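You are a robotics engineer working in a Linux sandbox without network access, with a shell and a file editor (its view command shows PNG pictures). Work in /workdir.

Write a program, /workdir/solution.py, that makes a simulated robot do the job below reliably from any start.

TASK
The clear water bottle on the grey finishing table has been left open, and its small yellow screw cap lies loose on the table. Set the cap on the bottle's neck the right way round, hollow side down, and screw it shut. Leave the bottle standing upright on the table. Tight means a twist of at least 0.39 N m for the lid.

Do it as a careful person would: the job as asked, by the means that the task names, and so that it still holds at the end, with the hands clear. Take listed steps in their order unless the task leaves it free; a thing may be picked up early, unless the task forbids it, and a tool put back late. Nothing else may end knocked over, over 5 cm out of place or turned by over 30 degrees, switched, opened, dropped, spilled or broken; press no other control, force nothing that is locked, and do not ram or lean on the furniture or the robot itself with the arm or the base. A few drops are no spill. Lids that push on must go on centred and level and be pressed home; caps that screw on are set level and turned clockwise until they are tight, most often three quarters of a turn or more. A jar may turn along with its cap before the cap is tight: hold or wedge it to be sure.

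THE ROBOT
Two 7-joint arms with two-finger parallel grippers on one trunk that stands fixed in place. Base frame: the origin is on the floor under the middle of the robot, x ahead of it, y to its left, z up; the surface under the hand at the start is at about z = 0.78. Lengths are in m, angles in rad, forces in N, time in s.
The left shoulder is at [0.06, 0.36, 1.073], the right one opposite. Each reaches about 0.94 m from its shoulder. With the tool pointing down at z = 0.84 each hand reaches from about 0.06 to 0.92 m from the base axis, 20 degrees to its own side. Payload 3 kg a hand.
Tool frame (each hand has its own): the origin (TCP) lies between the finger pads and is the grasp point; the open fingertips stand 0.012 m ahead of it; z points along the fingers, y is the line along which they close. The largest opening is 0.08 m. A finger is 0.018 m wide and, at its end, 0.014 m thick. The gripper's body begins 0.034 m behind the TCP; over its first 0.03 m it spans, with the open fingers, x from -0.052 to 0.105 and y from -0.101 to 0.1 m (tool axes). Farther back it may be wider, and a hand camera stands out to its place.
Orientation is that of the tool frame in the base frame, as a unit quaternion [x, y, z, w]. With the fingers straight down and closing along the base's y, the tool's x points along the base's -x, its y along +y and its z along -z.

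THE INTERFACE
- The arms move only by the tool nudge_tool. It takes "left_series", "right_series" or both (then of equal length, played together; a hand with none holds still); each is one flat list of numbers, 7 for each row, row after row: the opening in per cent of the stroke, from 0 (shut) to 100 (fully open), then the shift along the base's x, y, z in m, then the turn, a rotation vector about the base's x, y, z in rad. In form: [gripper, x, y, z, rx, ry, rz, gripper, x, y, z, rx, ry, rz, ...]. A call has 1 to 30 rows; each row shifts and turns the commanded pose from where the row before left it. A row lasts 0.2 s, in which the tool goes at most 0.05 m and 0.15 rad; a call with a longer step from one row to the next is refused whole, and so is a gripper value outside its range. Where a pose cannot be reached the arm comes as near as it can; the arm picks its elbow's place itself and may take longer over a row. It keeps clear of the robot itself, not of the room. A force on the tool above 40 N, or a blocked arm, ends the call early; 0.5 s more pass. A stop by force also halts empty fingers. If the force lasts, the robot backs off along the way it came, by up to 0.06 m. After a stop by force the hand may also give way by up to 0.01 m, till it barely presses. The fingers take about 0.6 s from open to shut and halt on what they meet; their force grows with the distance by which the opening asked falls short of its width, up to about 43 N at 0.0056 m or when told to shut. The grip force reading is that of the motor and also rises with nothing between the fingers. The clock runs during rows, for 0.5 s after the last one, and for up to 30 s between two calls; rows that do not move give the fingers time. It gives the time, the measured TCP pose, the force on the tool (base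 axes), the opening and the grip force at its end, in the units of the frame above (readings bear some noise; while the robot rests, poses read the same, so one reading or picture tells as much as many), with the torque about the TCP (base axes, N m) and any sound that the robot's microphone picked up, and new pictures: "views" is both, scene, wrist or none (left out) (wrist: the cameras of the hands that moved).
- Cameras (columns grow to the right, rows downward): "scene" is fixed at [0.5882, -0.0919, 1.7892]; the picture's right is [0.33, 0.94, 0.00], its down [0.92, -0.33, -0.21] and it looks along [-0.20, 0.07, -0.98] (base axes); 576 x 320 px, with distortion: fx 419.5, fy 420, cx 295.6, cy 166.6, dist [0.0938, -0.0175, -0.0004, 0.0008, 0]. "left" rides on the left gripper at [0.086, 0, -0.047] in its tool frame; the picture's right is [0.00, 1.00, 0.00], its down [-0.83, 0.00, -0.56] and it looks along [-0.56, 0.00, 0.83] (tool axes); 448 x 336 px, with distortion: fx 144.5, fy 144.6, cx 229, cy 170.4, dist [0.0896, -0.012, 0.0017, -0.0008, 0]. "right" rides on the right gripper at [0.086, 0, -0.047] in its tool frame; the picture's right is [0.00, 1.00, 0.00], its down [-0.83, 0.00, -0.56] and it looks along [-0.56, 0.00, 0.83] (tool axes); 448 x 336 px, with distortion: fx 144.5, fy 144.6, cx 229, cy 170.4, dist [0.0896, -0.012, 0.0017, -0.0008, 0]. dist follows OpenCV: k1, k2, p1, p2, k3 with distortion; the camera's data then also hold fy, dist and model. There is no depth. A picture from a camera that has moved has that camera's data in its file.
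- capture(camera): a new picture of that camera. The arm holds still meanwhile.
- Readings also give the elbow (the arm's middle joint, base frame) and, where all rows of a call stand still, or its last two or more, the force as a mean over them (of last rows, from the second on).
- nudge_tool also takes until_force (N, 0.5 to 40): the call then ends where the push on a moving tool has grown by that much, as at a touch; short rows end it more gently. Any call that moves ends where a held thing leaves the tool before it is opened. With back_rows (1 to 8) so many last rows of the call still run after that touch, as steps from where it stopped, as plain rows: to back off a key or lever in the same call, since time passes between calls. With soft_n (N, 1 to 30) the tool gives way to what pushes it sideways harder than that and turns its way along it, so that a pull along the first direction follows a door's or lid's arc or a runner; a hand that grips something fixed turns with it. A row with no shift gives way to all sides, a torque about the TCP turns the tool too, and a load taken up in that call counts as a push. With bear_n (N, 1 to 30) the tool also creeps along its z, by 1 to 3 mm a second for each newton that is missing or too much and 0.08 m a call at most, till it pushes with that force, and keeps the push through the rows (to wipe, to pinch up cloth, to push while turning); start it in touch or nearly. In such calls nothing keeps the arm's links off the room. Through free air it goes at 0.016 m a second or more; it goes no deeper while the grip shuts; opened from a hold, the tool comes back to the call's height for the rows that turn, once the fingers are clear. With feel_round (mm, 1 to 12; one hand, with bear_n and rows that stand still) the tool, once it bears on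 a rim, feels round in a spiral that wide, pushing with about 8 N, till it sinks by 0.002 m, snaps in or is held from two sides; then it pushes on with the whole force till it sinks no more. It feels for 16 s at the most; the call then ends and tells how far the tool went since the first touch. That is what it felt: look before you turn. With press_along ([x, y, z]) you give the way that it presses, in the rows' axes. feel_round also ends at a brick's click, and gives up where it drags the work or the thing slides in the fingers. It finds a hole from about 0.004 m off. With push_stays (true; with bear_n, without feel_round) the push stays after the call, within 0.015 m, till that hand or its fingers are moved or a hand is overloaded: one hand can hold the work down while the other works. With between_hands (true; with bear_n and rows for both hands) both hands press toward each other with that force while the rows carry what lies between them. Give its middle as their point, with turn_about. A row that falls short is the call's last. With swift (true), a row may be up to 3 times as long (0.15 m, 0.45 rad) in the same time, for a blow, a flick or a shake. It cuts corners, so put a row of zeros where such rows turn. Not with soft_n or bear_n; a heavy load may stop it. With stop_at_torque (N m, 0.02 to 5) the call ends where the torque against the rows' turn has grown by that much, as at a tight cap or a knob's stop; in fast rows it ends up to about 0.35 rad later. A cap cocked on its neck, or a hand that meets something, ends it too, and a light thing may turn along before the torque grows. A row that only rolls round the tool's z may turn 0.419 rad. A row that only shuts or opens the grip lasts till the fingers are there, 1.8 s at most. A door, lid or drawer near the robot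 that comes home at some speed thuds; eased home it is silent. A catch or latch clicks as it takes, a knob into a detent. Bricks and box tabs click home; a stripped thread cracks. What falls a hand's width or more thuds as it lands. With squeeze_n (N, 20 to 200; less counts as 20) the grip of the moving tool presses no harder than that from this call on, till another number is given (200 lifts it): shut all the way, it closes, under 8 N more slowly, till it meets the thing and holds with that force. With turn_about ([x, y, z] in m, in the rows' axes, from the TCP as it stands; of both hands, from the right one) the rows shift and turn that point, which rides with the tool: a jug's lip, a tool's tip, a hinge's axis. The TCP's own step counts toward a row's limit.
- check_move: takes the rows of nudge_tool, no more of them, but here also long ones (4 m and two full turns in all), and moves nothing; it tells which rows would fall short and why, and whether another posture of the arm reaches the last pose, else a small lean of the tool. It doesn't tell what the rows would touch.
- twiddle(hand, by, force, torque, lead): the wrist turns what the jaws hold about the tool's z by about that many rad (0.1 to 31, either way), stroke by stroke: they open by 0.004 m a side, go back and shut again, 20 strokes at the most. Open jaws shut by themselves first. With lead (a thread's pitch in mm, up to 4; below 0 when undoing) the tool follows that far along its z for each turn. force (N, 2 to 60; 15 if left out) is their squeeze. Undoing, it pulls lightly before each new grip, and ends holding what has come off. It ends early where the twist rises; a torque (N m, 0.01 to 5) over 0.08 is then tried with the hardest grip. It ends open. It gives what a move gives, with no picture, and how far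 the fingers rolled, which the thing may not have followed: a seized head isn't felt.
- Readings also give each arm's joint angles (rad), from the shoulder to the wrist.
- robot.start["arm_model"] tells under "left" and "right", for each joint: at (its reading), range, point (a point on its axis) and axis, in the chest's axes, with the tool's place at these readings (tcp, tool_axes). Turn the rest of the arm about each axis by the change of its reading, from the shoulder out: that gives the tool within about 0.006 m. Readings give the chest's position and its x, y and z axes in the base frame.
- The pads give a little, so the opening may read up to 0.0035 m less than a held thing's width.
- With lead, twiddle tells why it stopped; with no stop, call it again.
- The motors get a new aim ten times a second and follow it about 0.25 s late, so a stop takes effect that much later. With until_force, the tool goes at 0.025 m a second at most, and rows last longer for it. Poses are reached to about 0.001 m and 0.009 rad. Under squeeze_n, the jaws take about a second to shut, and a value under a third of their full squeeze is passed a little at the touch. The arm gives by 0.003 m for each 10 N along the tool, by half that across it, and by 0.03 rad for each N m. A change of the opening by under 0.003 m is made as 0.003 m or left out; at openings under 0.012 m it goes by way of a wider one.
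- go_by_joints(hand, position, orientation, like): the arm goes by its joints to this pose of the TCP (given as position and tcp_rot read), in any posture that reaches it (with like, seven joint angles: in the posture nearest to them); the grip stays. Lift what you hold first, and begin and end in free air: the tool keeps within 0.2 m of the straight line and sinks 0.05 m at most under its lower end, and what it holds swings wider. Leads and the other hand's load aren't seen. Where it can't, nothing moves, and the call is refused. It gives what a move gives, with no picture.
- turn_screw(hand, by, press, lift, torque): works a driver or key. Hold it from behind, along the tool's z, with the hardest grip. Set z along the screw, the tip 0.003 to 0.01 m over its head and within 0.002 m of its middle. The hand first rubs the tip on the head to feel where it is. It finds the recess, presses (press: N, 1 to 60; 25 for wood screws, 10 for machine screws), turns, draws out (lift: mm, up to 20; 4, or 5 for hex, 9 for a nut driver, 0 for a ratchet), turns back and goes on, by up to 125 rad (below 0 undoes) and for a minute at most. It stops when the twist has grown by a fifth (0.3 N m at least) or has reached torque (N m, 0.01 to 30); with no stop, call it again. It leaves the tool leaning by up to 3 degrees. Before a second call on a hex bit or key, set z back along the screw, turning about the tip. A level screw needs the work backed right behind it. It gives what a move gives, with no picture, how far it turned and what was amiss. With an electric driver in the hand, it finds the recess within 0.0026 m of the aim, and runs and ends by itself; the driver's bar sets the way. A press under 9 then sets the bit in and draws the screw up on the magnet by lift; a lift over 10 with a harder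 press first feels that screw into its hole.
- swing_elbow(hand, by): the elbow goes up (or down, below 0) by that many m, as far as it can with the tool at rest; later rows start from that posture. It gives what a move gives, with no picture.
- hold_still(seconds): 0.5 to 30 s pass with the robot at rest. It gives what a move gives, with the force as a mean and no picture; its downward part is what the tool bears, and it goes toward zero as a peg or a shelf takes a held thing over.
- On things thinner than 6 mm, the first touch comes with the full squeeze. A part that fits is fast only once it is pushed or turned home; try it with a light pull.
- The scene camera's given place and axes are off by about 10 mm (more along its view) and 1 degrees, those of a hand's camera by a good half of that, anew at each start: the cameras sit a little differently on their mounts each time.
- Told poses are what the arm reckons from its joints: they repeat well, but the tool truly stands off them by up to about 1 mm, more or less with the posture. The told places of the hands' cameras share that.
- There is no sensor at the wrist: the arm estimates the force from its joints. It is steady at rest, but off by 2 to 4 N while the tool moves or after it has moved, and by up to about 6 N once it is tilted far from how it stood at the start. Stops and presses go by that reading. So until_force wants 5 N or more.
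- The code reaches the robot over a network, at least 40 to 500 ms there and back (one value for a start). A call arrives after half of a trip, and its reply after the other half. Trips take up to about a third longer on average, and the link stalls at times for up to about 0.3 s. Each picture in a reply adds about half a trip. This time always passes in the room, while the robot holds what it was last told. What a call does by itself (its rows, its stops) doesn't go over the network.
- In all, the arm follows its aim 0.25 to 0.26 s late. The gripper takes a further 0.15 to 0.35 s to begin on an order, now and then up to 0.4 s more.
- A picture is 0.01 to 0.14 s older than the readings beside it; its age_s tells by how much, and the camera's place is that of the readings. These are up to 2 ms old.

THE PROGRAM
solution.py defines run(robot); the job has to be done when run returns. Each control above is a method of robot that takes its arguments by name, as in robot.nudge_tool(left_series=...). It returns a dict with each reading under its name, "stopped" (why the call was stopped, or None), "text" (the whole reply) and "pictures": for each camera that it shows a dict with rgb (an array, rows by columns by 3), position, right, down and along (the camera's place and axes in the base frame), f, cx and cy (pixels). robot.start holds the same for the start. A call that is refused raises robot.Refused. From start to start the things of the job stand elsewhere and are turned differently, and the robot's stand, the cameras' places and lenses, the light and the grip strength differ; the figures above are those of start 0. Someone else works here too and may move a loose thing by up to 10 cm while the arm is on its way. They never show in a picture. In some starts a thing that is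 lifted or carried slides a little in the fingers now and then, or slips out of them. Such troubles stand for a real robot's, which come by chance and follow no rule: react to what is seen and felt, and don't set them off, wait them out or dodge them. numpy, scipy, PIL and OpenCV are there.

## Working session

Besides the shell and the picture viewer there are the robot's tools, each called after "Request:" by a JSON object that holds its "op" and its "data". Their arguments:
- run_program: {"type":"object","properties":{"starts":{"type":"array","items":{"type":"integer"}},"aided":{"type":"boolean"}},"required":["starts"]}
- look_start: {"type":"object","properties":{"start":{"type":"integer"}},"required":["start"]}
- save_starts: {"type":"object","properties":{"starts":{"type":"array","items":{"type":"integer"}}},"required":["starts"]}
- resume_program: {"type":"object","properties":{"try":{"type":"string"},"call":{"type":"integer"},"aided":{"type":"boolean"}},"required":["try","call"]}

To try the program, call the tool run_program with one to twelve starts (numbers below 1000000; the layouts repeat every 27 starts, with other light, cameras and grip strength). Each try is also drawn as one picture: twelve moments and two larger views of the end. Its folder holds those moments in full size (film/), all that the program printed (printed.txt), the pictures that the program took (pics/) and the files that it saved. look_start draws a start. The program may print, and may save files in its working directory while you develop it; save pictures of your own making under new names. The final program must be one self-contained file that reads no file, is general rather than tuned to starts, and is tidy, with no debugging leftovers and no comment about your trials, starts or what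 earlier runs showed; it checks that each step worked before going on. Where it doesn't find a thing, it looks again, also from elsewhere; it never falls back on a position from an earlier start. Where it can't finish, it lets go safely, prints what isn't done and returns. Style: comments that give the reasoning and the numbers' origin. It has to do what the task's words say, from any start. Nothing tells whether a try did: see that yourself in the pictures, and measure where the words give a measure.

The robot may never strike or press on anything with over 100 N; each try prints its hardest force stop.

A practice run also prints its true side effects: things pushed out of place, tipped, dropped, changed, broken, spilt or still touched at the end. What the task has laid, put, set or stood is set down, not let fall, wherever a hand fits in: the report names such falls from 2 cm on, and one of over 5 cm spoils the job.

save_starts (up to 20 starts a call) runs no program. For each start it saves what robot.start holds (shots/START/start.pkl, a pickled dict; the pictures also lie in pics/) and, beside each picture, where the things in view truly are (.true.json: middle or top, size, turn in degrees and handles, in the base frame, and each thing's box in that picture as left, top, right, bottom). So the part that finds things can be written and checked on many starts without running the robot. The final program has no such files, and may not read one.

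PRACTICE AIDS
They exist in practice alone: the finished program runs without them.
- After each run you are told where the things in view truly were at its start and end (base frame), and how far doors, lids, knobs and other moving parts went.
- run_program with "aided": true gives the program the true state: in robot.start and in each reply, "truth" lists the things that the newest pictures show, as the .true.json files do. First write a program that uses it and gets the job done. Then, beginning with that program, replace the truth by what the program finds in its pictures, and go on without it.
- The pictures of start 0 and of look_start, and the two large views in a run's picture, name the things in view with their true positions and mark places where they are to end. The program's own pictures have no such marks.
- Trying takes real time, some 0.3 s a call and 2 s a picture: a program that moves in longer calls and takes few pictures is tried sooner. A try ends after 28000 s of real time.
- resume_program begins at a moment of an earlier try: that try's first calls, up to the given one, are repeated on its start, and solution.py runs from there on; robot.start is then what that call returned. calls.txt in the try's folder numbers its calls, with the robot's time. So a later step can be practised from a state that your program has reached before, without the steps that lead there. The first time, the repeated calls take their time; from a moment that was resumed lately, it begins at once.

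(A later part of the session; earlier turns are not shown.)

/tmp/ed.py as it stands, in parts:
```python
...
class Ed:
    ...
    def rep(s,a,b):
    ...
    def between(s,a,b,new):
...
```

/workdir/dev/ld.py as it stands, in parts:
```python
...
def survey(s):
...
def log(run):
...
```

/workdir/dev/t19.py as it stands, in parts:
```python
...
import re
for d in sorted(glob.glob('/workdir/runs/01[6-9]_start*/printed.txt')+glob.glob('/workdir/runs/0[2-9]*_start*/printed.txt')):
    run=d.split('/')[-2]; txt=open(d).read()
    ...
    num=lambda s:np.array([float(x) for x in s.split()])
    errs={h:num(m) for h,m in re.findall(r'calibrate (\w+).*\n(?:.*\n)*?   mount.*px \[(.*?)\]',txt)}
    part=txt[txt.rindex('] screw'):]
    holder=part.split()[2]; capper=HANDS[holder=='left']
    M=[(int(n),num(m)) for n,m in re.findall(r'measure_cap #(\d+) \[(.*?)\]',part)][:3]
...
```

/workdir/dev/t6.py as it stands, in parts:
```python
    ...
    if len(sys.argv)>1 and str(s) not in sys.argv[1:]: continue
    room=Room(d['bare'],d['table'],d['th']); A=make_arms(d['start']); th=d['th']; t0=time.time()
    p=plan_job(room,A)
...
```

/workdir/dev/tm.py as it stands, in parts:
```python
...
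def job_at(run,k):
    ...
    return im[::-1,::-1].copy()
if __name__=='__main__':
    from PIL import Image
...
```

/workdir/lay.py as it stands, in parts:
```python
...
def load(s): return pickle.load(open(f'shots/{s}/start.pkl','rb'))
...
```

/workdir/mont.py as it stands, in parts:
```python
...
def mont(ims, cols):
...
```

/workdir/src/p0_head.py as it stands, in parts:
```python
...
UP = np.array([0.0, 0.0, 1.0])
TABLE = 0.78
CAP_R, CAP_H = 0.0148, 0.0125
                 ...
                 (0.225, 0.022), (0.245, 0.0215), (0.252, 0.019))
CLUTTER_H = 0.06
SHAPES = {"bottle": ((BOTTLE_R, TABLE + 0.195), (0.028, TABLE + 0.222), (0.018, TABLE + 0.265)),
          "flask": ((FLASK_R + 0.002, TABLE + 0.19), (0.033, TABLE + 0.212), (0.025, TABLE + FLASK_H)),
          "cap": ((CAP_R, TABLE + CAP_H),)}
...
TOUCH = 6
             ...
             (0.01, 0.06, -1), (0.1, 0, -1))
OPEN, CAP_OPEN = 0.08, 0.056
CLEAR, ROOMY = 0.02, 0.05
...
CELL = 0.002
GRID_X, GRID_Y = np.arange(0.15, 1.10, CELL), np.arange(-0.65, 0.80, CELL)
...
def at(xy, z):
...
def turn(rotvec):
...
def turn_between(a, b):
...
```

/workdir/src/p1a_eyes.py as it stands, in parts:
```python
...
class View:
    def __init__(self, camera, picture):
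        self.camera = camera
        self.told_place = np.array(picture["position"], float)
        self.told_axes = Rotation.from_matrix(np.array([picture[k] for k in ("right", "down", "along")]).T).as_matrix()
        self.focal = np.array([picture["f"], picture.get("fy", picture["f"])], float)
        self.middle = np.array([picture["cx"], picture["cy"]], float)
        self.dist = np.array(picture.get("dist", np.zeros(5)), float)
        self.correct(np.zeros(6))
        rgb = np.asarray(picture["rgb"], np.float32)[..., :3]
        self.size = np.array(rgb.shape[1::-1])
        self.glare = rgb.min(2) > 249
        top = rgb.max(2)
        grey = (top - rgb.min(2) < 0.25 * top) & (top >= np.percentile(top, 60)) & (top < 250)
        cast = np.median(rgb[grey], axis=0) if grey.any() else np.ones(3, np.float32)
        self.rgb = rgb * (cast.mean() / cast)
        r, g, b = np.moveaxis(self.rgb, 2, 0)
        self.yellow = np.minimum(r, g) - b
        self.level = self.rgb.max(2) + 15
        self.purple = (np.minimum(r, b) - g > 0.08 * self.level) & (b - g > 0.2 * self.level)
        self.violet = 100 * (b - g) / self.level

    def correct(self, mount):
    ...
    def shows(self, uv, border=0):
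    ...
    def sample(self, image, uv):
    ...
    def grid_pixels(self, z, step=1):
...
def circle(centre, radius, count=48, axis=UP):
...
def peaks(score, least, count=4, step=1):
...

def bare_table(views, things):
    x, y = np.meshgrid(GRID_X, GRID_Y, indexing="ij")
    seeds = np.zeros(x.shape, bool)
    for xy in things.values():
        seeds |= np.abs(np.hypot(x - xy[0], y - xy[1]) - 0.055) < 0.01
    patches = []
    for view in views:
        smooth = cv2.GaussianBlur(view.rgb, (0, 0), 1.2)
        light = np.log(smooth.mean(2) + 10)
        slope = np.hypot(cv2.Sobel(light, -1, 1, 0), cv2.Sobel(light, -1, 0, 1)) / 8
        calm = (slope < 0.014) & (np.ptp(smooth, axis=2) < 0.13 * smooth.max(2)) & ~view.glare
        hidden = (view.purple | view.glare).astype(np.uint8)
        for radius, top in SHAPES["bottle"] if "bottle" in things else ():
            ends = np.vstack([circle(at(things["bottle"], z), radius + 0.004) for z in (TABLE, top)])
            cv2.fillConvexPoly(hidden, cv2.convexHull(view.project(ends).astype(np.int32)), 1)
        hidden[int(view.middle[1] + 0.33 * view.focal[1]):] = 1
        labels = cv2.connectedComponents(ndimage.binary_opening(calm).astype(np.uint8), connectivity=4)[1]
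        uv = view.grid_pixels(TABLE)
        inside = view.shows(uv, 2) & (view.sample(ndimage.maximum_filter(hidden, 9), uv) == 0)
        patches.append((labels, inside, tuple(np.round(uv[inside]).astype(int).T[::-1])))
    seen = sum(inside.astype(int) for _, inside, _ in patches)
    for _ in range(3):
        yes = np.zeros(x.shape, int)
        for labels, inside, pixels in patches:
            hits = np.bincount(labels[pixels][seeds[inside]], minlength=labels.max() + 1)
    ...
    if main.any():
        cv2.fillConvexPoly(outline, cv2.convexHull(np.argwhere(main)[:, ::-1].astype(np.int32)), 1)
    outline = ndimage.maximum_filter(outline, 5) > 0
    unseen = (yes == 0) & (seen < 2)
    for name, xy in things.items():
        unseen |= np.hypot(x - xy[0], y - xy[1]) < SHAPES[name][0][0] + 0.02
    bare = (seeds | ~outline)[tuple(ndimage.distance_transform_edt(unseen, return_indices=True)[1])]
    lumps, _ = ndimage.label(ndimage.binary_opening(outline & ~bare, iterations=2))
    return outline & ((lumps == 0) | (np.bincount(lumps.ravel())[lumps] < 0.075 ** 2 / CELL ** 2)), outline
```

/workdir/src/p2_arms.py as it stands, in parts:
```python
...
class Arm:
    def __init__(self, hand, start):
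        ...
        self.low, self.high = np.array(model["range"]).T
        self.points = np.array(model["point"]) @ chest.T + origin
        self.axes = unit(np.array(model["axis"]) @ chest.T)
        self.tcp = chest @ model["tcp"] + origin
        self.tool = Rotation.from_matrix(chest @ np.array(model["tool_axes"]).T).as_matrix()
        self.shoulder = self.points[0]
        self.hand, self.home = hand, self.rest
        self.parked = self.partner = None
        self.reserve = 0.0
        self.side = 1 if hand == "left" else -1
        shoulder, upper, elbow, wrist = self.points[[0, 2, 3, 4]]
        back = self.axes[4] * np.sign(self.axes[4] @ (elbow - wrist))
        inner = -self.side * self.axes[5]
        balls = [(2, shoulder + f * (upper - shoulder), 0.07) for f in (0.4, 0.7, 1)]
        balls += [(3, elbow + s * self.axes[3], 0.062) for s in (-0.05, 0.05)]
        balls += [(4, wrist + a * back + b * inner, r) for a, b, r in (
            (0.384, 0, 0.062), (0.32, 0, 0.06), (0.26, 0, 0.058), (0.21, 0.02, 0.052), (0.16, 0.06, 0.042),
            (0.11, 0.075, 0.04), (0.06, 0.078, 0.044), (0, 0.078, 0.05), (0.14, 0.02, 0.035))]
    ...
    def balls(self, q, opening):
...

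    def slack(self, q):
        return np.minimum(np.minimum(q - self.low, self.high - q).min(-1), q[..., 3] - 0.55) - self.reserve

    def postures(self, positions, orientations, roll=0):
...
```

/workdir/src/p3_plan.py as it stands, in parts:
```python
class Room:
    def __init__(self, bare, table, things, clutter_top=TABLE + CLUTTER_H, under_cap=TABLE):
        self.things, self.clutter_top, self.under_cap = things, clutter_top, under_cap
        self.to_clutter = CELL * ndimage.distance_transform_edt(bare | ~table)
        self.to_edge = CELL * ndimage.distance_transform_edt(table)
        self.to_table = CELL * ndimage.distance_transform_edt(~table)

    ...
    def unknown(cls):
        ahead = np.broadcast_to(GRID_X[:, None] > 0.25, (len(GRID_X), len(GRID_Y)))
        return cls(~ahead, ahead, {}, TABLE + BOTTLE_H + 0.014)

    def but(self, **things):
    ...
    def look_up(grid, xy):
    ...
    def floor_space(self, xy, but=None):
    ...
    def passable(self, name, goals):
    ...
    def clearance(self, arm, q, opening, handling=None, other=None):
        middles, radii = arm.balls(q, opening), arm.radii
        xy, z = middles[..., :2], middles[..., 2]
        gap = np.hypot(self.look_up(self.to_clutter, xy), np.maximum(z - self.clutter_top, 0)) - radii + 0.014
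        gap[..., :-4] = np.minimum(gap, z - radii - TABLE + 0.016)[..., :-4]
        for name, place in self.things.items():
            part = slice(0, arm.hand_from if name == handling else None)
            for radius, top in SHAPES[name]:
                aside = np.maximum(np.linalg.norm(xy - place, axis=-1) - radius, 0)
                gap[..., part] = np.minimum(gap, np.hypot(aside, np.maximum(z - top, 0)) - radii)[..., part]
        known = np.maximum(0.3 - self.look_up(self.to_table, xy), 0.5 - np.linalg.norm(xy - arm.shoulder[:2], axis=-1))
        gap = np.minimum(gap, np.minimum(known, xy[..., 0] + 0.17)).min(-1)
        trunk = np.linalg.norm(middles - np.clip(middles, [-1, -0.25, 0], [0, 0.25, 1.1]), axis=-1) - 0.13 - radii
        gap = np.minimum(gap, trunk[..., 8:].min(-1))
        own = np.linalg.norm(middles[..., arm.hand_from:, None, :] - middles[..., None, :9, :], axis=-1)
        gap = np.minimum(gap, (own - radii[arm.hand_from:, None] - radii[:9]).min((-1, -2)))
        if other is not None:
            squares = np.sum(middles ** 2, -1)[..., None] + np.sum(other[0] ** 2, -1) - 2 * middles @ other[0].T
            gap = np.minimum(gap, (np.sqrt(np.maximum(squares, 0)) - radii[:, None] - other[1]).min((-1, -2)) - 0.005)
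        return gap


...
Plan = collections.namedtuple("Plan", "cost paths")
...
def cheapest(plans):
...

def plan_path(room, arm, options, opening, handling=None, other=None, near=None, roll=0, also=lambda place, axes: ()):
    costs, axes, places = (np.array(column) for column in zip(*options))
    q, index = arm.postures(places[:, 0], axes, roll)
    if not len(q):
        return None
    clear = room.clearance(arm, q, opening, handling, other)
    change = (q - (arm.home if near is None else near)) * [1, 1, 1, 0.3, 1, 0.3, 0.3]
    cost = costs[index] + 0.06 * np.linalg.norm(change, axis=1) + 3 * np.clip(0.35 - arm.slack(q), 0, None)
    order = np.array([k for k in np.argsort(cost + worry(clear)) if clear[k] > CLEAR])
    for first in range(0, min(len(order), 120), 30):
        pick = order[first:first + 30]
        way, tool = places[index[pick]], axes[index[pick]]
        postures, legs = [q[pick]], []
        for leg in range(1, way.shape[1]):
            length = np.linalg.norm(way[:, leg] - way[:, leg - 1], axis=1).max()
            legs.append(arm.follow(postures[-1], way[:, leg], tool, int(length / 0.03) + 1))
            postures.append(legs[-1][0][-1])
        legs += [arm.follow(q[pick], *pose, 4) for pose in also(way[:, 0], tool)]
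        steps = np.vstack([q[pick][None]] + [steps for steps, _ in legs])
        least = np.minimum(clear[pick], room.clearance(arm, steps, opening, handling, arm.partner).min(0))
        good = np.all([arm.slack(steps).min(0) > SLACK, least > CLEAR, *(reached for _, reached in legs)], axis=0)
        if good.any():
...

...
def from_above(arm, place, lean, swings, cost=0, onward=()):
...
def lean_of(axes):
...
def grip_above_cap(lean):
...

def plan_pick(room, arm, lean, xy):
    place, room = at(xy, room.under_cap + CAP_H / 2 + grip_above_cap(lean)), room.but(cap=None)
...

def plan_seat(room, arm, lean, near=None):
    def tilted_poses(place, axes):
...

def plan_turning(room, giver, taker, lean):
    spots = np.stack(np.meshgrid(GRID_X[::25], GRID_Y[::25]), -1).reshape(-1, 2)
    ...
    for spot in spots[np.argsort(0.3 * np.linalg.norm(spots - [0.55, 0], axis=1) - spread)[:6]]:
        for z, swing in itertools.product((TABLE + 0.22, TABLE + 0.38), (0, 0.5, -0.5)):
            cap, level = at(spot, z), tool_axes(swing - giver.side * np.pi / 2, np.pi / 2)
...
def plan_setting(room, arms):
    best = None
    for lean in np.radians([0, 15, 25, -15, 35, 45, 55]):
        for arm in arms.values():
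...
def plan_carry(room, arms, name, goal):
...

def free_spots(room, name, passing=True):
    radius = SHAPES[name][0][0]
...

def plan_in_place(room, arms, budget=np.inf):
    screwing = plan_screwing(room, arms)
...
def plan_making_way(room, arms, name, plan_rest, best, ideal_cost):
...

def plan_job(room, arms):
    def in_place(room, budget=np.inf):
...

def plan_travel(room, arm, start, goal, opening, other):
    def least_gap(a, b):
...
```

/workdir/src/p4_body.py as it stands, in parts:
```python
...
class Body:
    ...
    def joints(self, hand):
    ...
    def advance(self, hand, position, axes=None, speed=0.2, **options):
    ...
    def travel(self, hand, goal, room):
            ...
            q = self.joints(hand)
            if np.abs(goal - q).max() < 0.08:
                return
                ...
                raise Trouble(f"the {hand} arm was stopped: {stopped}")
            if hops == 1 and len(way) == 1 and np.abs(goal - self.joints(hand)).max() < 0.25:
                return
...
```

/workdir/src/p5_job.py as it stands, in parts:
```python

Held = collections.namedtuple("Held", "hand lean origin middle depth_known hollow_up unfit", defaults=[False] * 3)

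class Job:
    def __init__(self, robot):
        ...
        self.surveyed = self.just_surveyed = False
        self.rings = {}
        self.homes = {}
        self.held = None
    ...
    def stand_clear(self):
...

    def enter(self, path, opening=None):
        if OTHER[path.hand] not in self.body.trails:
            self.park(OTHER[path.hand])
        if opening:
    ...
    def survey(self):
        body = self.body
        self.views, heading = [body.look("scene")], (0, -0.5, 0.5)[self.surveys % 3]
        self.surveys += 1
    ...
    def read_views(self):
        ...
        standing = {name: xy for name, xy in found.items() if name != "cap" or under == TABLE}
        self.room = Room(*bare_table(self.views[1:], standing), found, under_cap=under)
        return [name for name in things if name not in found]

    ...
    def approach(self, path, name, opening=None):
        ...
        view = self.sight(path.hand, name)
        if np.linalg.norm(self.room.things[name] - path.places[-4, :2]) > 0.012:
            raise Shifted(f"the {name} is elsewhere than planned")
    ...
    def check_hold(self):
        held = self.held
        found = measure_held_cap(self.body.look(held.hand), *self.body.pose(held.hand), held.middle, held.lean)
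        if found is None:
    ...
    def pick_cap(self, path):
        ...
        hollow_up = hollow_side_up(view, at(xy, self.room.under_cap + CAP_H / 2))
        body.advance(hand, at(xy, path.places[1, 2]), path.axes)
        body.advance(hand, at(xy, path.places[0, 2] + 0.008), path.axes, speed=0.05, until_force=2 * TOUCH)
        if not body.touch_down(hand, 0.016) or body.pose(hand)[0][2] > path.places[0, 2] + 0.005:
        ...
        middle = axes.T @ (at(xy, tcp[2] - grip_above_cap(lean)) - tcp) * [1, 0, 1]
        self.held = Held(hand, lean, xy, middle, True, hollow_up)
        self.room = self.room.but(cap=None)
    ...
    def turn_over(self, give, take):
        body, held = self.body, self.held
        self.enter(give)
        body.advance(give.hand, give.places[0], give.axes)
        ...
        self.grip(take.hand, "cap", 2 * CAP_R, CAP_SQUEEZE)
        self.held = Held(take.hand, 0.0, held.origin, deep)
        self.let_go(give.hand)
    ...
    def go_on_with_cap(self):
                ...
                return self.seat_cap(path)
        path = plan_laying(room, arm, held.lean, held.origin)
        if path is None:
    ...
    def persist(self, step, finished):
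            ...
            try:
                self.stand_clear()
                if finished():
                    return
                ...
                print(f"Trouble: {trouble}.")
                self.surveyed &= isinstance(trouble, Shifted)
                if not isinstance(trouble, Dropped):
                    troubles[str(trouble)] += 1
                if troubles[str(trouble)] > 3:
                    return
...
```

```bash
cd /workdir/dev
cat > t20.py <<'E'
from ld import *
import time
SHEET=np.array([0.21,0.297])
def sheet(xy,yaw,grown=0):
    corners=np.array([[-1,-1],[1,-1],[1,1],[-1,1]])*(SHEET/2+grown)
    return xy+corners@turn(yaw*UP)[:2,:2].T
def fit_stack(views):
    slope=0; seen=0
    for view in views:
        uv=view.grid_pixels(TABLE+CLUTTER_H)
        light=cv2.GaussianBlur(view.sample(np.log(view.rgb.mean(2)+10),uv),(0,0),1.5)
        g=np.array(np.gradient(light)); ok=view.shows(uv,6)&(uv[...,1]<view.middle[1]+0.33*view.focal[1])
        slope=slope+ok*g/(np.hypot(*g)+0.006); seen=seen+ok
    slope=slope/np.maximum(seen,2)
    sinks=-(np.gradient(slope[0],axis=0)+np.gradient(slope[1],axis=1)).astype(np.float32)
    best=(0,None,0)
    for yaw in np.radians(range(0,180,2)):
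        k=cv2.fillConvexPoly(np.zeros((201,201),np.float32),np.round(sheet(0,yaw)[:,::-1]/CELL+100).astype(np.int32),1)
        for xy,s in peaks(cv2.filter2D(sinks,-1,k,borderType=cv2.BORDER_CONSTANT)*CELL/(2*SHEET.sum()),best[0],1): best=(s,xy,yaw)
    return best
if __name__=='__main__':
  for d in sorted(glob.glob('/workdir/runs/01[6-9]_start*/log.pkl')):
    run=d.split('/')[-2]; L=log(run)['log']; groups=[]; T={}
    for e in L:
        if e['kind']=='pic' and e['step'].startswith('survey'):
            if e['cam']=='scene': groups.append([])
            else: groups[-1].append(e)
        if e['kind']!='pic':
            for t in e['r'].get('truth',[]):
                if 'stack' in t['name']: T[t['centre'][2]]=t
    import re
    txt=open(d.replace('log.pkl','printed.txt')).read()
    M={h:np.array([float(x) for x in m.split()])/1e3 for h,m in re.findall(r'calibrate (\w+).*\n(?:.*\n)*?   mount n=\d \[(.*?)\]',txt)}
    for g in groups[:2]:
        V=[View(e['cam'],e['pic']) for e in g]
        for v in V: v.correct(M.get(v.camera,np.zeros(6)))
        t0=time.time(); s,xy,yaw=fit_stack(V)
        print(run,len(V),'%.2f'%s,xy,[(z,np.round((xy-t['centre'][:2])*1e3).tolist(),round((np.degrees(yaw)-t['yaw']+90)%180-90)) for z,t in T.items()],'%.1fs'%(time.time()-t0))
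E
python t20.py
```

```text
016_start81 4 0.83 [0.698 0.108] [(0.825, [0.0, 1.0], 0), (0.795, [0.0, 1.0], 4)] 1.5s
016_start82 4 0.67 [0.976 0.048] [(0.825, [-2.0, 0.0], -1), (0.795, [-2.0, 0.0], 3)] 1.5s
016_start82 4 0.68 [0.976 0.048] [(0.825, [-2.0, 0.0], -1), (0.795, [-2.0, 0.0], 3)] 1.5s
016_start84 4 0.68 [0.974 0.092] [(0.825, [-2.0, 1.0], 0), (0.795, [-2.0, 1.0], 4)] 1.6s
016_start86 4 0.77 [0.724 0.176] [(0.825, [0.0, 0.0], 0), (0.795, [0.0, 0.0], 4)] 1.6s
017_start87 4 0.70 [0.91  0.388] [(0.825, [-3.0, 4.0], 1), (0.795, [-3.0, 4.0], 5)] 1.6s
017_start87 4 0.67 [0.908 0.386] [(0.825, [-5.0, 2.0], -1), (0.795, [-5.0, 2.0], 3)] 1.7s
017_start88 4 0.72 [ 0.922 -0.302] [(0.825, [0.0, 1.0], -1), (0.795, [0.0, 1.0], 3)] 1.4s
017_start89 4 0.68 [ 0.962 -0.14 ] [(0.825, [-1.0, 2.0], -1), (0.795, [-1.0, 2.0], 3)] 1.6s
017_start89 8 0.66 [ 0.96  -0.142] [(0.825, [-3.0, 0.0], -1), (0.795, [-3.0, 0.0], 3)] 1.7s
017_start90 4 0.71 [ 0.962 -0.172] [(0.825, [-3.0, 1.0], 0), (0.795, [-3.0, 1.0], 4)] 1.5s
017_start91 4 0.60 [ 1.016 -0.004] [(0.825, [-4.0, 0.0], 0), (0.795, [-4.0, 0.0], 4)] 1.6s
017_start92 4 0.85 [0.692 0.144] [(0.825, [0.0, 0.0], 0), (0.795, [0.0, 0.0], 4)] 1.7s
017_start93 4 0.58 [1.022 0.17 ] [(0.825, [1.0, -1.0], -1), (0.795, [1.0, -1.0], 3)] 1.6s
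017_start93 4 0.49 [1.022 0.17 ] [(0.825, [1.0, -1.0], -1), (0.795, [1.0, -1.0], 3)] 1.6s
017_start94 6 0.71 [0.82 0.48] [(0.825, [-4.0, 2.0], 0), (0.795, [-4.0, 2.0], 4)] 1.8s
017_start94 4 0.68 [0.822 0.48 ] [(0.825, [-2.0, 2.0], -2), (0.795, [-2.0, 2.0], 2)] 1.6s
017_start95 4 0.61 [0.982 0.126] [(0.825, [-1.0, 0.0], 1), (0.795, [-1.0, 0.0], 5)] 1.6s
017_start95 4 0.54 [0.982 0.128] [(0.825, [-1.0, 2.0], 1), (0.795, [-1.0, 2.0], 5)] 1.5s
017_start96 4 0.89 [0.732 0.016] [(0.825, [2.0, 0.0], 0), (0.795, [2.0, 0.0], 4)] 1.6s
017_start97 4 0.69 [ 0.904 -0.238] [(0.825, [-4.0, 3.0], 0), (0.795, [-4.0, 3.0], 4)] 1.6s
017_start98 4 0.63 [0.964 0.138] [(0.825, [-2.0, -4.0], -1), (0.795, [-2.0, -4.0], 3)] 1.6s
017_start98 4 0.54 [0.962 0.14 ] [(0.825, [-4.0, -2.0], -1), (0.795, [-4.0, -2.0], 3)] 1.7s
018_start100 4 0.78 [0.69  0.168] [(0.825, [-2.0, 0.0], 0), (0.795, [-2.0, 0.0], 4)] 1.7s
018_start100 4 0.79 [0.692 0.17 ] [(0.825, [0.0, 2.0], 0), (0.795, [0.0, 2.0], 4)] 1.6s
018_start101 6 0.81 [0.674 0.202] [(0.825, [-1.0, 1.0], -1), (0.795, [-1.0, 1.0], 3)] 1.7s
018_start102 4 0.78 [0.68  0.154] [(0.825, [-1.0, 1.0], 1), (0.795, [-1.0, 1.0], 5)] 1.6s
018_start103 4 0.67 [ 0.96  -0.192] [(0.825, [-3.0, 0.0], -1), (0.795, [-3.0, 0.0], 3)] 1.7s
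018_start103 4 0.62 [ 0.962 -0.192] [(0.825, [-1.0, 0.0], 1), (0.795, [-1.0, 0.0], 5)] 1.5s
018_start104 4 0.84 [0.7   0.076] [(0.825, [-1.0, -1.0], -1), (0.795, [-1.0, -1.0], 3)] 1.6s
018_start105 4 0.71 [ 0.93  -0.162] [(0.825, [-2.0, 2.0], 0), (0.795, [-2.0, 2.0], 4)] 1.5s
018_start105 4 0.68 [ 0.932 -0.162] [(0.825, [0.0, 2.0], 0), (0.795, [0.0, 2.0], 4)] 1.5s
018_start106 4 0.76 [ 0.924 -0.16 ] [(0.825, [-1.0, 1.0], -1), (0.795, [-1.0, 1.0], 3)] 1.6s
018_start106 4 0.66 [ 0.922 -0.16 ] [(0.825, [-3.0, 1.0], 1), (0.795, [-3.0, 1.0], 5)] 1.5s
018_start87 4 0.71 [0.91  0.388] [(0.825, [-3.0, 4.0], 1), (0.795, [-3.0, 4.0], 5)] 1.5s
018_start89 4 0.68 [ 0.962 -0.14 ] [(0.825, [-1.0, 2.0], -1), (0.795, [-1.0, 2.0], 3)] 1.5s
018_start89 4 0.54 [ 0.96 -0.14] [(0.825, [-3.0, 2.0], 1), (0.795, [-3.0, 2.0], 5)] 1.6s
018_start93 4 0.58 [1.024 0.17 ] [(0.825, [3.0, -1.0], -1), (0.795, [3.0, -1.0], 3)] 1.6s
018_start93 4 0.48 [1.022 0.172] [(0.825, [1.0, 1.0], -1), (0.795, [1.0, 1.0], 3)] 1.7s
018_start94 6 0.74 [0.82 0.48] [(0.825, [-4.0, 2.0], 0), (0.795, [-4.0, 2.0], 4)] 1.7s
018_start99 4 0.74 [0.694 0.202] [(0.825, [-2.0, 2.0], -1), (0.795, [-2.0, 2.0], 3)] 1.6s
019_start106 4 0.76 [ 0.924 -0.16 ] [(0.825, [-1.0, 1.0], -1), (0.795, [-1.0, 1.0], 3)] 1.6s
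019_start107 4 0.82 [0.672 0.158] [(0.825, [1.0, -2.0], -1), (0.795, [1.0, -2.0], 3)] 1.6s
019_start108 4 0.81 [0.696 0.108] [(0.825, [-2.0, 1.0], 0), (0.795, [-2.0, 1.0], 4)] 1.5s
019_start109 4 0.65 [0.974 0.048] [(0.825, [-4.0, 0.0], -1), (0.795, [-4.0, 0.0], 3)] 1.7s
019_start110 4 0.66 [ 0.924 -0.178] [(0.825, [-2.0, 2.0], 1), (0.795, [-2.0, 2.0], 5)] 1.6s
019_start110 4 0.57 [ 0.926 -0.18 ] [(0.825, [0.0, 0.0], -1), (0.795, [0.0, 0.0], 3)] 1.5s
019_start111 4 0.70 [0.974 0.09 ] [(0.825, [-2.0, -1.0], 0), (0.795, [-2.0, -1.0], 4)] 1.4s
019_start112 4 0.78 [0.684 0.26 ] [(0.825, [-3.0, -2.0], -1), (0.795, [-3.0, -2.0], 3)] 1.5s
019_start113 4 0.78 [0.722 0.176] [(0.825, [-2.0, 0.0], 0), (0.795, [-2.0, 0.0], 4)] 1.5s
019_start114 4 0.68 [0.91  0.384] [(0.825, [-2.0, 0.0], 1), (0.795, [-2.0, 0.0], 5)] 1.5s
019_start115 4 0.74 [ 0.918 -0.302] [(0.825, [-4.0, 1.0], -1), (0.795, [-4.0, 1.0], 3)] 1.5s
019_start115 4 0.65 [ 0.918 -0.302] [(0.825, [-4.0, 1.0], -1), (0.795, [-4.0, 1.0], 3)] 1.5s
019_start116 4 0.70 [ 0.96  -0.142] [(0.825, [-3.0, 0.0], -1), (0.795, [-3.0, 0.0], 3)] 1.6s
019_start116 4 0.62 [ 0.96  -0.142] [(0.825, [-3.0, 0.0], -1), (0.795, [-3.0, 0.0], 3)] 1.5s
019_start99 4 0.75 [0.694 0.202] [(0.825, [-2.0, 2.0], -1), (0.795, [-2.0, 2.0], 3)] 1.6s
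```

```bash
cd /workdir/dev && cat t5.py; python tj.py 019_start116 97 119 left | cut -c1-190; tail -3 /tmp/cap.txt; pgrep -f t18.py
```

```text
from ld import *
import time
out={}
ims=[]
for s in range(54,81):
    D=survey(s); V=[View(p['cam'],p) for p in D['views']]; T=D['T']
    caps=pooled(sum([spot_caps(v) for v in V],[]))
    th=dict(bottle=np.array(T['water bottle']['centre'][:2]),flask=np.array(T['drink flask']['centre'][:2]),cap=np.array(T['lid']['centre'][:2]) if 'lid' in T else caps[0][0])
    bare,table=bare_table([v for v in V if v.camera!='scene'],th)
    out[s%27]=dict(th=th,bare=bare,table=table,start=D['reads'][0])
    im=np.dstack([bare*140+table*60]*3).astype(np.uint8)
    px=lambda p:(int((p[1]-GRID_Y[0])/CELL),int((p[0]-GRID_X[0])/CELL))
    for n,c in (('bottle',(255,0,0)),('flask',(255,0,255)),('cap',(0,200,255))): cv2.circle(im,px(th[n]),int(SHAPES[n][0][0]/CELL),c,3)
    cv2.putText(im,str(s%27),(5,50),0,2,(0,255,0),3)
    ims.append(cv2.resize(im,None,fx=.36,fy=.36,interpolation=cv2.INTER_AREA))
    print(s%27,[round(c[1],2) for c in caps[:3]],end='; ')
cv2.imwrite('/tmp/m.png',mont(ims,6))
pickle.dump(out,open('rooms.pkl','wb'))
98 nudge [0.593 0.017 1.167] [0.23 0.27 0.25 1.51 0.37 1.44 1.38] slack 0.69 sum [-0.    -0.001  0.061 -0.013 -0.001 -0.007] []
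99 nudge [0.593 0.017 1.167] [0.23 0.27 0.25 1.5  0.37 1.45 1.37] slack 0.70 sum [0. 0. 0. 0. 0. 0.] []
100 go_by [0.574 0.019 1.154] [0.22 0.23 0.2  1.63 0.59 1.44 0.77] slack 1.08 like-q [ 0.01  0.   -0.02 -0.    0.01  0.   -0.  ] []
101 go_by [0.561 0.025 1.148] [0.14 0.18 0.23 1.76 0.8  1.42 0.16] slack 1.21 like-q [ 0.09 -0.   -0.1  -0.    0.01  0.01 -0.  ] []
102 go_by [0.555 0.033 1.145] [ 0.08  0.14  0.24  1.89  1.02  1.4  -0.44] slack 1.15 like-q [ 0.09 -0.   -0.1  -0.    0.01  0.01 -0.  ] []
103 go_by [0.555 0.05  1.145] [ 0.02  0.09  0.23  2.02  1.25  1.4  -1.05] slack 1.02 like-q [ 0.11  0.   -0.11 -0.    0.01  0.01 -0.  ] []
104 go_by [0.562 0.074 1.147] [-0.02  0.04  0.2   2.15  1.48  1.39 -1.66] slack 0.89 like-q [ 0.15  0.   -0.15 -0.    0.    0.01 -0.  ] []
105 go_by [0.573 0.109 1.151] [-0.05 -0.01  0.17  2.27  1.71  1.4  -2.28] slack 0.77 like-q [ 0.3  0.  -0.3 -0.  -0.  -0.  -0. ] []
106 go_by [0.573 0.109 1.151] [-0.05 -0.    0.17  2.27  1.71  1.4  -2.28] slack 0.77 like-q [ 0.3  0.  -0.3  0.  -0.  -0.  -0. ] []
107 go_by [0.573 0.109 1.151] [-0.05 -0.    0.17  2.27  1.71  1.4  -2.28] slack 0.77 like-q [ 0.3  0.  -0.3  0.  -0.  -0.  -0. ] []
108 go_by [0.573 0.109 1.151] [-0.05 -0.    0.17  2.27  1.71  1.4  -2.28] slack 0.77 like-q [ 0.3  0.  -0.3  0.  -0.  -0.  -0. ] []
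109 go_by [0.573 0.109 1.151] [-0.05 -0.    0.17  2.27  1.71  1.4  -2.28] slack 0.77 like-q [ 0.3  0.  -0.3  0.  -0.  -0.  -0. ] []
110 go_by [0.573 0.109 1.151] [-0.05 -0.    0.17  2.27  1.71  1.4  -2.28] slack 0.77 like-q [ 0.3  0.  -0.3  0.  -0.  -0.  -0. ] []
111 go_by [0.573 0.109 1.151] [-0.05 -0.    0.17  2.27  1.71  1.4  -2.28] slack 0.77 like-q [ 0.3  0.  -0.3  0.  -0.  -0.  -0. ] []
112 go_by [0.573 0.109 1.151] [-0.05 -0.    0.17  2.27  1.71  1.4  -2.28] slack 0.77 like-q [ 0.3  0.  -0.3  0.  -0.  -0.  -0. ] []
113 go_by [0.573 0.109 1.151] [-0.05 -0.    0.17  2.27  1.71  1.4  -2.28] slack 0.77 like-q [ 0.3  0.  -0.3  0.  -0.  -0.  -0. ] []
114 go_by [0.573 0.109 1.151] [-0.05 -0.    0.17  2.27  1.71  1.4  -2.28] slack 0.77 like-q [ 0.3  0.  -0.3  0.  -0.  -0.  -0. ] []
115 go_by [0.573 0.109 1.151] [-0.05 -0.    0.17  2.27  1.71  1.4  -2.28] slack 0.77 like-q [ 0.3  0.  -0.3  0.  -0.  -0.  -0. ] []
116 go_by [0.573 0.109 1.151] [-0.05 -0.    0.17  2.27  1.71  1.4  -2.28] slack 0.77 like-q [ 0.3  0.  -0.3  0.  -0.  -0.  -0. ] []
117 go_by [0.573 0.109 1.151] [-0.05 -0.    0.17  2.27  1.71  1.4  -2.28] slack 0.77 like-q [ 0.3  0.  -0.3  0.  -0.  -0.  -0. ] []
118 go_by [0.573 0.109 1.151] [-0.05 -0.    0.17  2.27  1.71  1.4  -2.28] slack 0.77 like-q [ 0.3  0.  -0.3  0.  -0.  -0.  -0. ] []
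119 go_by [0.573 0.109 1.151] [-0.05 -0.    0.17  2.27  1.71  1.4  -2.28] slack 0.77 like-q [ 0.3  0.  -0.3  0.  -0.  -0.  -0. ] []
[-2.862 -1.728 -2.862  0.105 -2.862 -0.576 -3.648] [2.862 1.728 2.862 3.037 2.862 3.124 2.077]
21 2.5 ['flask'] 17s []
23 3.0 ['flask'] 23s []
25 1.3 [] 1s []
```

```bash
cd /workdir/dev && cp -r ../src /tmp/src_019 && python - <<'E'
from ed import Ed
e=Ed('src/p0_head.py')
e.rep("CLUTTER_H = 0.06\n","CLUTTER_H = 0.06\nSHEET = np.array([0.21, 0.297])\n")
e.rep("OPEN, CAP_OPEN","PICK_LEANS = np.radians([0, 15, 25, -15, 35, 42, 50])\nOPEN, CAP_OPEN")
e=Ed('src/p1a_eyes.py')
e.rep("def bare_table(views, things):","def map_table(views, things):")
e.rep("        hidden[int(view.middle[1] + 0.33 * view.focal[1]):] = 1\n","        hidden[view.finger_row:] = 1\n")
e.rep("        self.correct(np.zeros(6))\n","        self.finger_row = int(self.middle[1] + 0.33 * self.focal[1])\n        self.correct(np.zeros(6))\n")
e.between("    return outline & ((lumps == 0)",None,"""    clutter = (lumps > 0) & (np.bincount(lumps.ravel())[lumps] >= 0.075 ** 2 / CELL ** 2)
    stack = spot_stack(views)
    if stack:
        outside = outside_sheet(np.stack([x, y], -1) - stack[0], stack[1])
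        clutter = (clutter & (outside > 0.08)) | (outside < 0.008)
    return clutter, outline | clutter
""")
e.rep("def map_table(","""def outside_sheet(offsets, yaw):
    return np.max(np.abs(offsets @ turn(yaw * UP)[:2, :2]) - SHEET / 2, axis=-1)


def spot_stack(views):
    slopes = seen = 0
    for view in views:
        uv = view.grid_pixels(TABLE + CLUTTER_H)
        inside = view.shows(uv, 6) & (uv[..., 1] < view.finger_row)
        slope = np.array(np.gradient(cv2.GaussianBlur(view.sample(np.log(view.rgb.mean(2) + 10), uv), (0, 0), 1.5)))
        slopes, seen = slopes + inside * slope / (np.hypot(*slope) + 0.006), seen + inside
    inflow = -sum(np.gradient(slopes[k] / np.maximum(seen, 2), axis=k) for k in (0, 1))
    offsets, stack, least = CELL * np.moveaxis(np.mgrid[-95:96, -95:96], 0, -1), None, 0.4
    for yaw in np.radians(range(0, 180, 2)):
        sheet = (outside_sheet(offsets, yaw) < 0) * CELL / (2 * SHEET.sum())
        for xy, score in peaks(cv2.filter2D(inflow, -1, sheet, borderType=cv2.BORDER_CONSTANT), least, 1):
            stack, least = (xy, yaw), score
    return stack


def map_table(""")

e=Ed('src/p2_arms.py')
e.rep("        self.reserve = 0.0\n","        self.reserve, self.failures = 0.0, []\n")
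e.rep("    def slack(self","""    def apart(self, a, b):
        return np.linalg.norm(self.balls(a, OPEN) - self.balls(b, OPEN), axis=-1).max()

    def slack(self""")

e=Ed('src/p3_plan.py')
e.between("    def __init__(self, bare","        self.to_edge","""    def __init__(self, clutter, table, things, clutter_top=TABLE + CLUTTER_H, under_cap=TABLE):
        self.things, self.clutter_top, self.under_cap = things, clutter_top, under_cap
        self.allowance = 0.014
        self.to_clutter = CELL * ndimage.distance_transform_edt(~clutter)
""")
e.rep("cls(~ahead, ahead,","cls(ahead, ahead,")
e.rep("        gap = np.hypot(self.look_up(self.to_clutter, xy), np.maximum(z - self.clutter_top, 0)) - radii + 0.014\n",
      "        gap = np.hypot(self.look_up(self.to_clutter, xy), np.maximum(z - self.clutter_top, 0)) - radii + self.allowance\n")
e.rep("""    q, index = arm.postures(places[:, 0], axes, roll)
""","""    for failed in arm.failures:
        alike = np.exp(-np.sum(turn_between(axes, failed.axes) ** 2, 1) / 0.25 ** 2)
        costs = costs + alike * (np.linalg.norm(places[:, 0] - failed.places[0], axis=1) < 0.03)
    q, index = arm.postures(places[:, 0], axes, roll)
""")
e.between("def plan_pick(","def plan_seat","""def plan_pick(room, arm, lean, xy, cramped=False):
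    place, room = at(xy, room.under_cap + CAP_H / 2 + grip_above_cap(lean)), room.but(cap=None)
    if room.under_cap > TABLE:
        room.allowance += 0.015
    elif cramped:
        room.allowance += 0.015
        room.clutter_top += 0.012
    options = from_above(arm, place, lean, range(-180, 180, 5 if cramped else 15), 1.5 * lean ** 2 + 0.4 * (lean < 0))
    return plan_path(room, arm, options, CAP_OPEN)


""")
e.between("def plan_turning(","        for z, swing","""def open_spots(room):
    spots = np.stack(np.meshgrid(GRID_X[::25], GRID_Y[::25]), -1).reshape(-1, 2)
    space = np.minimum(np.minimum(room.look_up(room.to_edge, spots), room.floor_space(spots)), 0.13)
    order = np.argsort(0.3 * np.linalg.norm(spots - [0.55, 0], axis=1) - space)
    return spots[order[space[order] > 0.05]]


def plan_turning(room, giver, taker, lean):
    for spot in open_spots(room)[:6]:
""")
e.rep("    for lean in np.radians([0, 15, 25, -15, 35, 45, 55]):","    for lean in PICK_LEANS:")
e.between("def free_spots(","def plan_in_place","""def free_spots(room, name):
    radius = SHAPES[name][0][0]
    spots = np.vstack([circle(at(room.things[name], 0), 0.035 * k, 8 + 4 * k)[:, :2] for k in range(1, 10)])
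    return spots[(room.floor_space(spots, name) > radius + 0.02) & (room.look_up(room.to_edge, spots) > radius + 0.005)
                 & room.passable(name, spots)]


def plan_return(room, arms, name, home):
    spots = np.vstack([home, circle(at(home, 0), 0.015, 8)[:, :2], circle(at(home, 0), 0.03, 12)[:, :2]])
    steady = room.look_up(room.to_edge, spots) >= min(SHAPES[name][0][0] + 0.005, room.look_up(room.to_edge, home))
    stops = free_spots(room, name)
    spots = np.vstack([spots[steady & room.passable(name, spots)], stops[room.but(**{name: home}).passable(name, stops)]])
    return first_of(plan_carry(room, arms, name, spot) for spot in spots)


def plan_laying(room, arm, lean):
    room = room.but(cap=None)
    room.under_cap = TABLE
    paths = filter(None, (plan_pick(room, arm, lean, spot) for spot in open_spots(room)))
    return cheapest(path._replace(cost=path.cost + 0.05 * k) for k, path in zip(range(10), paths))


""")
e.rep("def plan_path(","""def first_of(plans):
    return next(filter(None, plans), None)


def plan_path(""")
e.between("def plan_job(","def plan_travel","""def plan_fetching(room, arms):
    def picking(room, choices):
        pick = cheapest(plan_pick(room, arm, lean, room.things["cap"], cramped=True) for arm, lean in choices)
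        return pick and Plan(pick.cost, {"pick": pick})

    choices = [choice for choice in itertools.product(arms.values(), PICK_LEANS)
               if picking(room.but(bottle=None, flask=None), [choice])]
    best = picking(room, choices)
    for name in "flask", "bottle":
        ideal = name in room.things and picking(room.but(**{name: None}), choices)
        if ideal:
            choice = arms[ideal.paths["pick"].hand], lean_of(ideal.paths["pick"].axes)
            best = plan_making_way(room, arms, name, lambda room, _: picking(room, [choice]), best, ideal.cost)
    return best


def plan_job(room, arms):
    def in_place(room, budget=np.inf):
        return plan_in_place(room, arms, budget)

    best = in_place(room)
    if best and best.cost < 2:
        return best
    cap = room.things.get("cap")
    pick = Plan(0, {}) if cap is None else cheapest(plan_pick(room.but(bottle=None), arm, lean, cap)
                                                    for lean in PICK_LEANS for arm in arms.values())
    if pick:
        best = plan_making_way(room, arms, "bottle", in_place, best, pick.cost + 0.4)
    ideal = "flask" in room.things and in_place(room.but(flask=None))
    if ideal:
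        best = plan_making_way(room, arms, "flask", in_place, best, ideal.cost)
    return best if best or cap is None else plan_fetching(room, arms)


""")

e=Ed('src/p4_body.py')
e.rep("            if np.abs(goal - q).max() < 0.08:","            if arm.apart(goal, q) < 0.02:")
e.rep("np.abs(goal - self.joints(hand)).max() < 0.25:","arm.apart(goal, self.joints(hand)) < 0.06:")
e=Ed('src/p5_job.py')
e.rep('"hand lean origin middle','"hand lean middle')
e.rep("Held(hand, lean, xy, middle,","Held(hand, lean, middle,")
e.rep("Held(take.hand, 0.0, held.origin, deep)","Held(take.hand, 0.0, deep)")
e.rep("""        body, held = self.body, self.held
        self.enter(give)""","""        body = self.body
        self.enter(give)""")
e.rep("held.lean, held.origin)","held.lean)")
e.rep("        self.room = Room(*bare_table(self.views[1:], standing), found, under_cap=under)\n",
"""        clutter, table = map_table(self.views[1:], standing)
        self.clutter, self.table = np.where(table, clutter, self.clutter), table | self.table
        self.room = Room(self.clutter, self.table, found, under_cap=under)
""")
e.rep("        self.rings = {}\n","        self.clutter = self.table = False\n        self.path = None\n        self.rings = {}\n")
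e.rep("""    def enter(self, path, opening=None):
""","""    def enter(self, path, opening=None):
        self.path = path
""")
e.rep("path.places[-4, :2]) > 0.012:","path.places[-4, :2]) > np.clip(path.clearance - CLEAR, 0.004, 0.012):")
e.rep("""        body.advance(hand, at(xy, path.places[1, 2]), path.axes)
""","""        body.advance(hand, at(xy, path.places[1, 2]), path.axes, speed=0.05, until_force=2 * TOUCH)
""")
e.rep("""                self.stand_clear()
                if finished():""","""                self.path = None
                self.stand_clear()
                if finished():""")
e.rep("""                self.surveyed &= isinstance(trouble, Shifted)
""","""                self.surveyed &= isinstance(trouble, Shifted)
                if self.path and type(trouble) is Trouble:
                    self.body.arms[self.path.hand].failures.append(self.path)
""")
for f in 't6','t18':
    e=Ed(f'dev/{f}.py'); e.rep("d['bare']","d['clutter']")
E
cat > t5.py <<'E'
from ld import *
out=pickle.load(open('rooms.pkl','rb'))
ims=[]
for s in range(54,81):
    D=survey(s); V=[View(p['cam'],p) for p in D['views']]; th=out[s%27]['th']
    clutter,table=map_table([v for v in V if v.camera!='scene'],th)
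    out[s%27]=dict(th=th,clutter=clutter,table=table,start=D['reads'][0])
    im=np.dstack([table*200-clutter*140]*3).astype(np.uint8)
    px=lambda p:(int((p[1]-GRID_Y[0])/CELL),int((p[0]-GRID_X[0])/CELL))
    for n,c in (('bottle',(255,0,0)),('flask',(255,0,255)),('cap',(0,200,255))): cv2.circle(im,px(th[n]),int(SHAPES[n][0][0]/CELL),c,3)
    cv2.putText(im,str(s%27),(5,50),0,2,(0,255,0),3)
    ims.append(cv2.resize(im,None,fx=.33,fy=.33,interpolation=cv2.INTER_AREA))
cv2.imwrite('/tmp/m.png',mont(ims,6))
pickle.dump(out,open('rooms.pkl','wb'))
E
cp rooms.pkl /tmp/rooms_old.pkl; python t5.py; ls -la rooms.pkl
```

```text
-rw-r--r-- 1 agent agent 18721652 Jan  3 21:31 rooms.pkl
```

View /tmp/m.png

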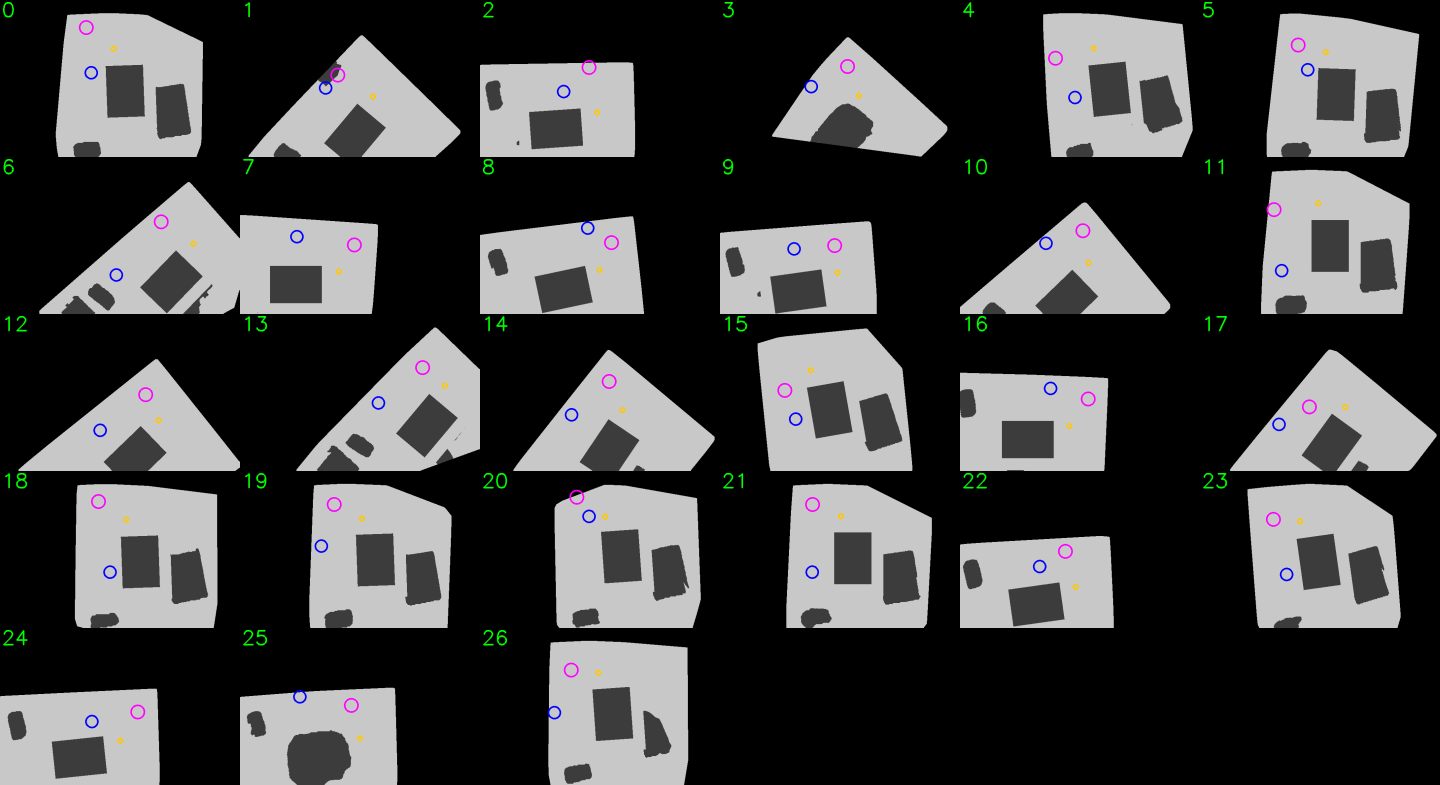

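```bash
cd /workdir/dev && export OMP_NUM_THREADS=1 OPENBLAS_NUM_THREADS=1 && python - <<'E'
from t20 import *
for s in 57,79,66,64:
    D=survey(s); V=[View(p['cam'],p) for p in D['views'] if p['cam']!='scene']
    print(s,fit_stack(V),[ (t['centre'],t['yaw']) for t in D['truth'] if 'stack' in t['name']][:2])
E
(python t6.py 0 1 2 3 4 5 6 7 8 9 10 11 12 13 > /tmp/a.txt & python t6.py 14 15 16 17 18 19 20 21 22 23 24 25 26 > /tmp/b.txt; wait); cat /tmp/a.txt /tmp/b.txt | cut -c1-175 | awk '$2>1.7'
python - <<'E'
from tm import *
import time
def f(p): return '%s %2.0fmm l%2.0f c%.1f'%(p.hand[0],p.clearance*1e3,np.degrees(lean_of(p.axes)),p.cost)
for run,k in ('019_start110',1),('019_start115',2):
    J,G=job_at(run,k); t0=time.time(); p=plan_job(J.room,J.body.arms)
    print(run,p and ' | '.join(k+' '+f(v) for k,v in p.paths.items()),time.time()-t0)
E
```

```text
57 (0.40142867104306496, array([0.972, 0.09 ]), np.float64(0.9075712110370514)) []
79 (0.38773329888104924, array([ 0.908, -0.152]), np.float64(0.10471975511965978)) []
66 (0.41009714970221883, array([1.018, 0.168]), np.float64(0.767944870877505)) []
64 (0.5399304381489048, array([ 1.022, -0.004]), np.float64(0.767944870877505)) []
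 6 3.0 pick l 37mm l42 c1.3 | seat l 108mm l42 c0.1 | hold r 32mm l90 c1.1 | screw l 106mm l40 c0.5 12.3s
 7 3.1 pick r 20mm l35 c2.7 | seat r 110mm l35 c0.0 | hold l 42mm l-90 c0.3 | screw r 117mm l 0 c0.0 16.0s
 8 3.8 flask l 80mm l 0 c0.1 | pick l 33mm l15 c0.8 | seat l 113mm l15 c0.1 | hold r 43mm l-90 c0.2 | screw l 117mm l 0 c0.0 df0.18 89.4s
 9 3.8 pick l 25mm l50 c3.1 | seat l 86mm l50 c0.1 | hold l 37mm l-90 c0.5 | screw r 117mm l 0 c0.1 14.3s
12 3.5 bottle l 120mm l40 c0.3 | pick l 37mm l42 c1.3 | seat l 108mm l42 c0.1 | hold l 53mm l-90 c0.2 | screw r 50mm l20 c0.3 db0.04 12.7s
15 1.8 pick r 55mm l 0 c0.1 | seat r 79mm l 0 c0.1 | hold r 30mm l-90 c1.0 | screw l 47mm l60 c0.7 1.2s
16 3.8 flask l 122mm l40 c0.4 | pick l 46mm l25 c0.4 | seat l 112mm l25 c0.0 | hold r 43mm l-90 c0.2 | screw l 117mm l 0 c0.0 df0.28 89.0s
17 4.6 bottle r 47mm l20 c0.1 | pick l 45mm l35 c0.7 | seat l 42mm l35 c0.3 | hold r 37mm l-90 c0.5 | screw l 41mm l20 c0.5 db0.11 34.7s
20 2.2 bottle l 54mm l 0 c0.1 | pick l 40mm l25 c0.7 | seat l 64mm l25 c0.0 | hold r 46mm l-90 c0.1 | screw l 50mm l 0 c0.1 db0.04 24.8s
22 2.1 pick l 37mm l42 c1.3 | seat l 62mm l42 c0.1 | hold r 44mm l-90 c0.2 | screw l 60mm l40 c0.5 2.3s
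24 3.4 flask l 154mm l 0 c0.1 | pick l 55mm l25 c0.6 | seat l 95mm l25 c0.1 | hold l 47mm l-90 c0.2 | screw r 117mm l 0 c0.0 df0.11 47.2s
019_start110 bottle r 52mm l 0 c0.1 | pick r 22mm l25 c2.1 3.528179883956909
019_start115 pick r 25mm l50 c2.7 | seat r 106mm l50 c0.0 | hold l 43mm l-90 c0.3 | screw r 117mm l 0 c0.0 1.8387761116027832
```

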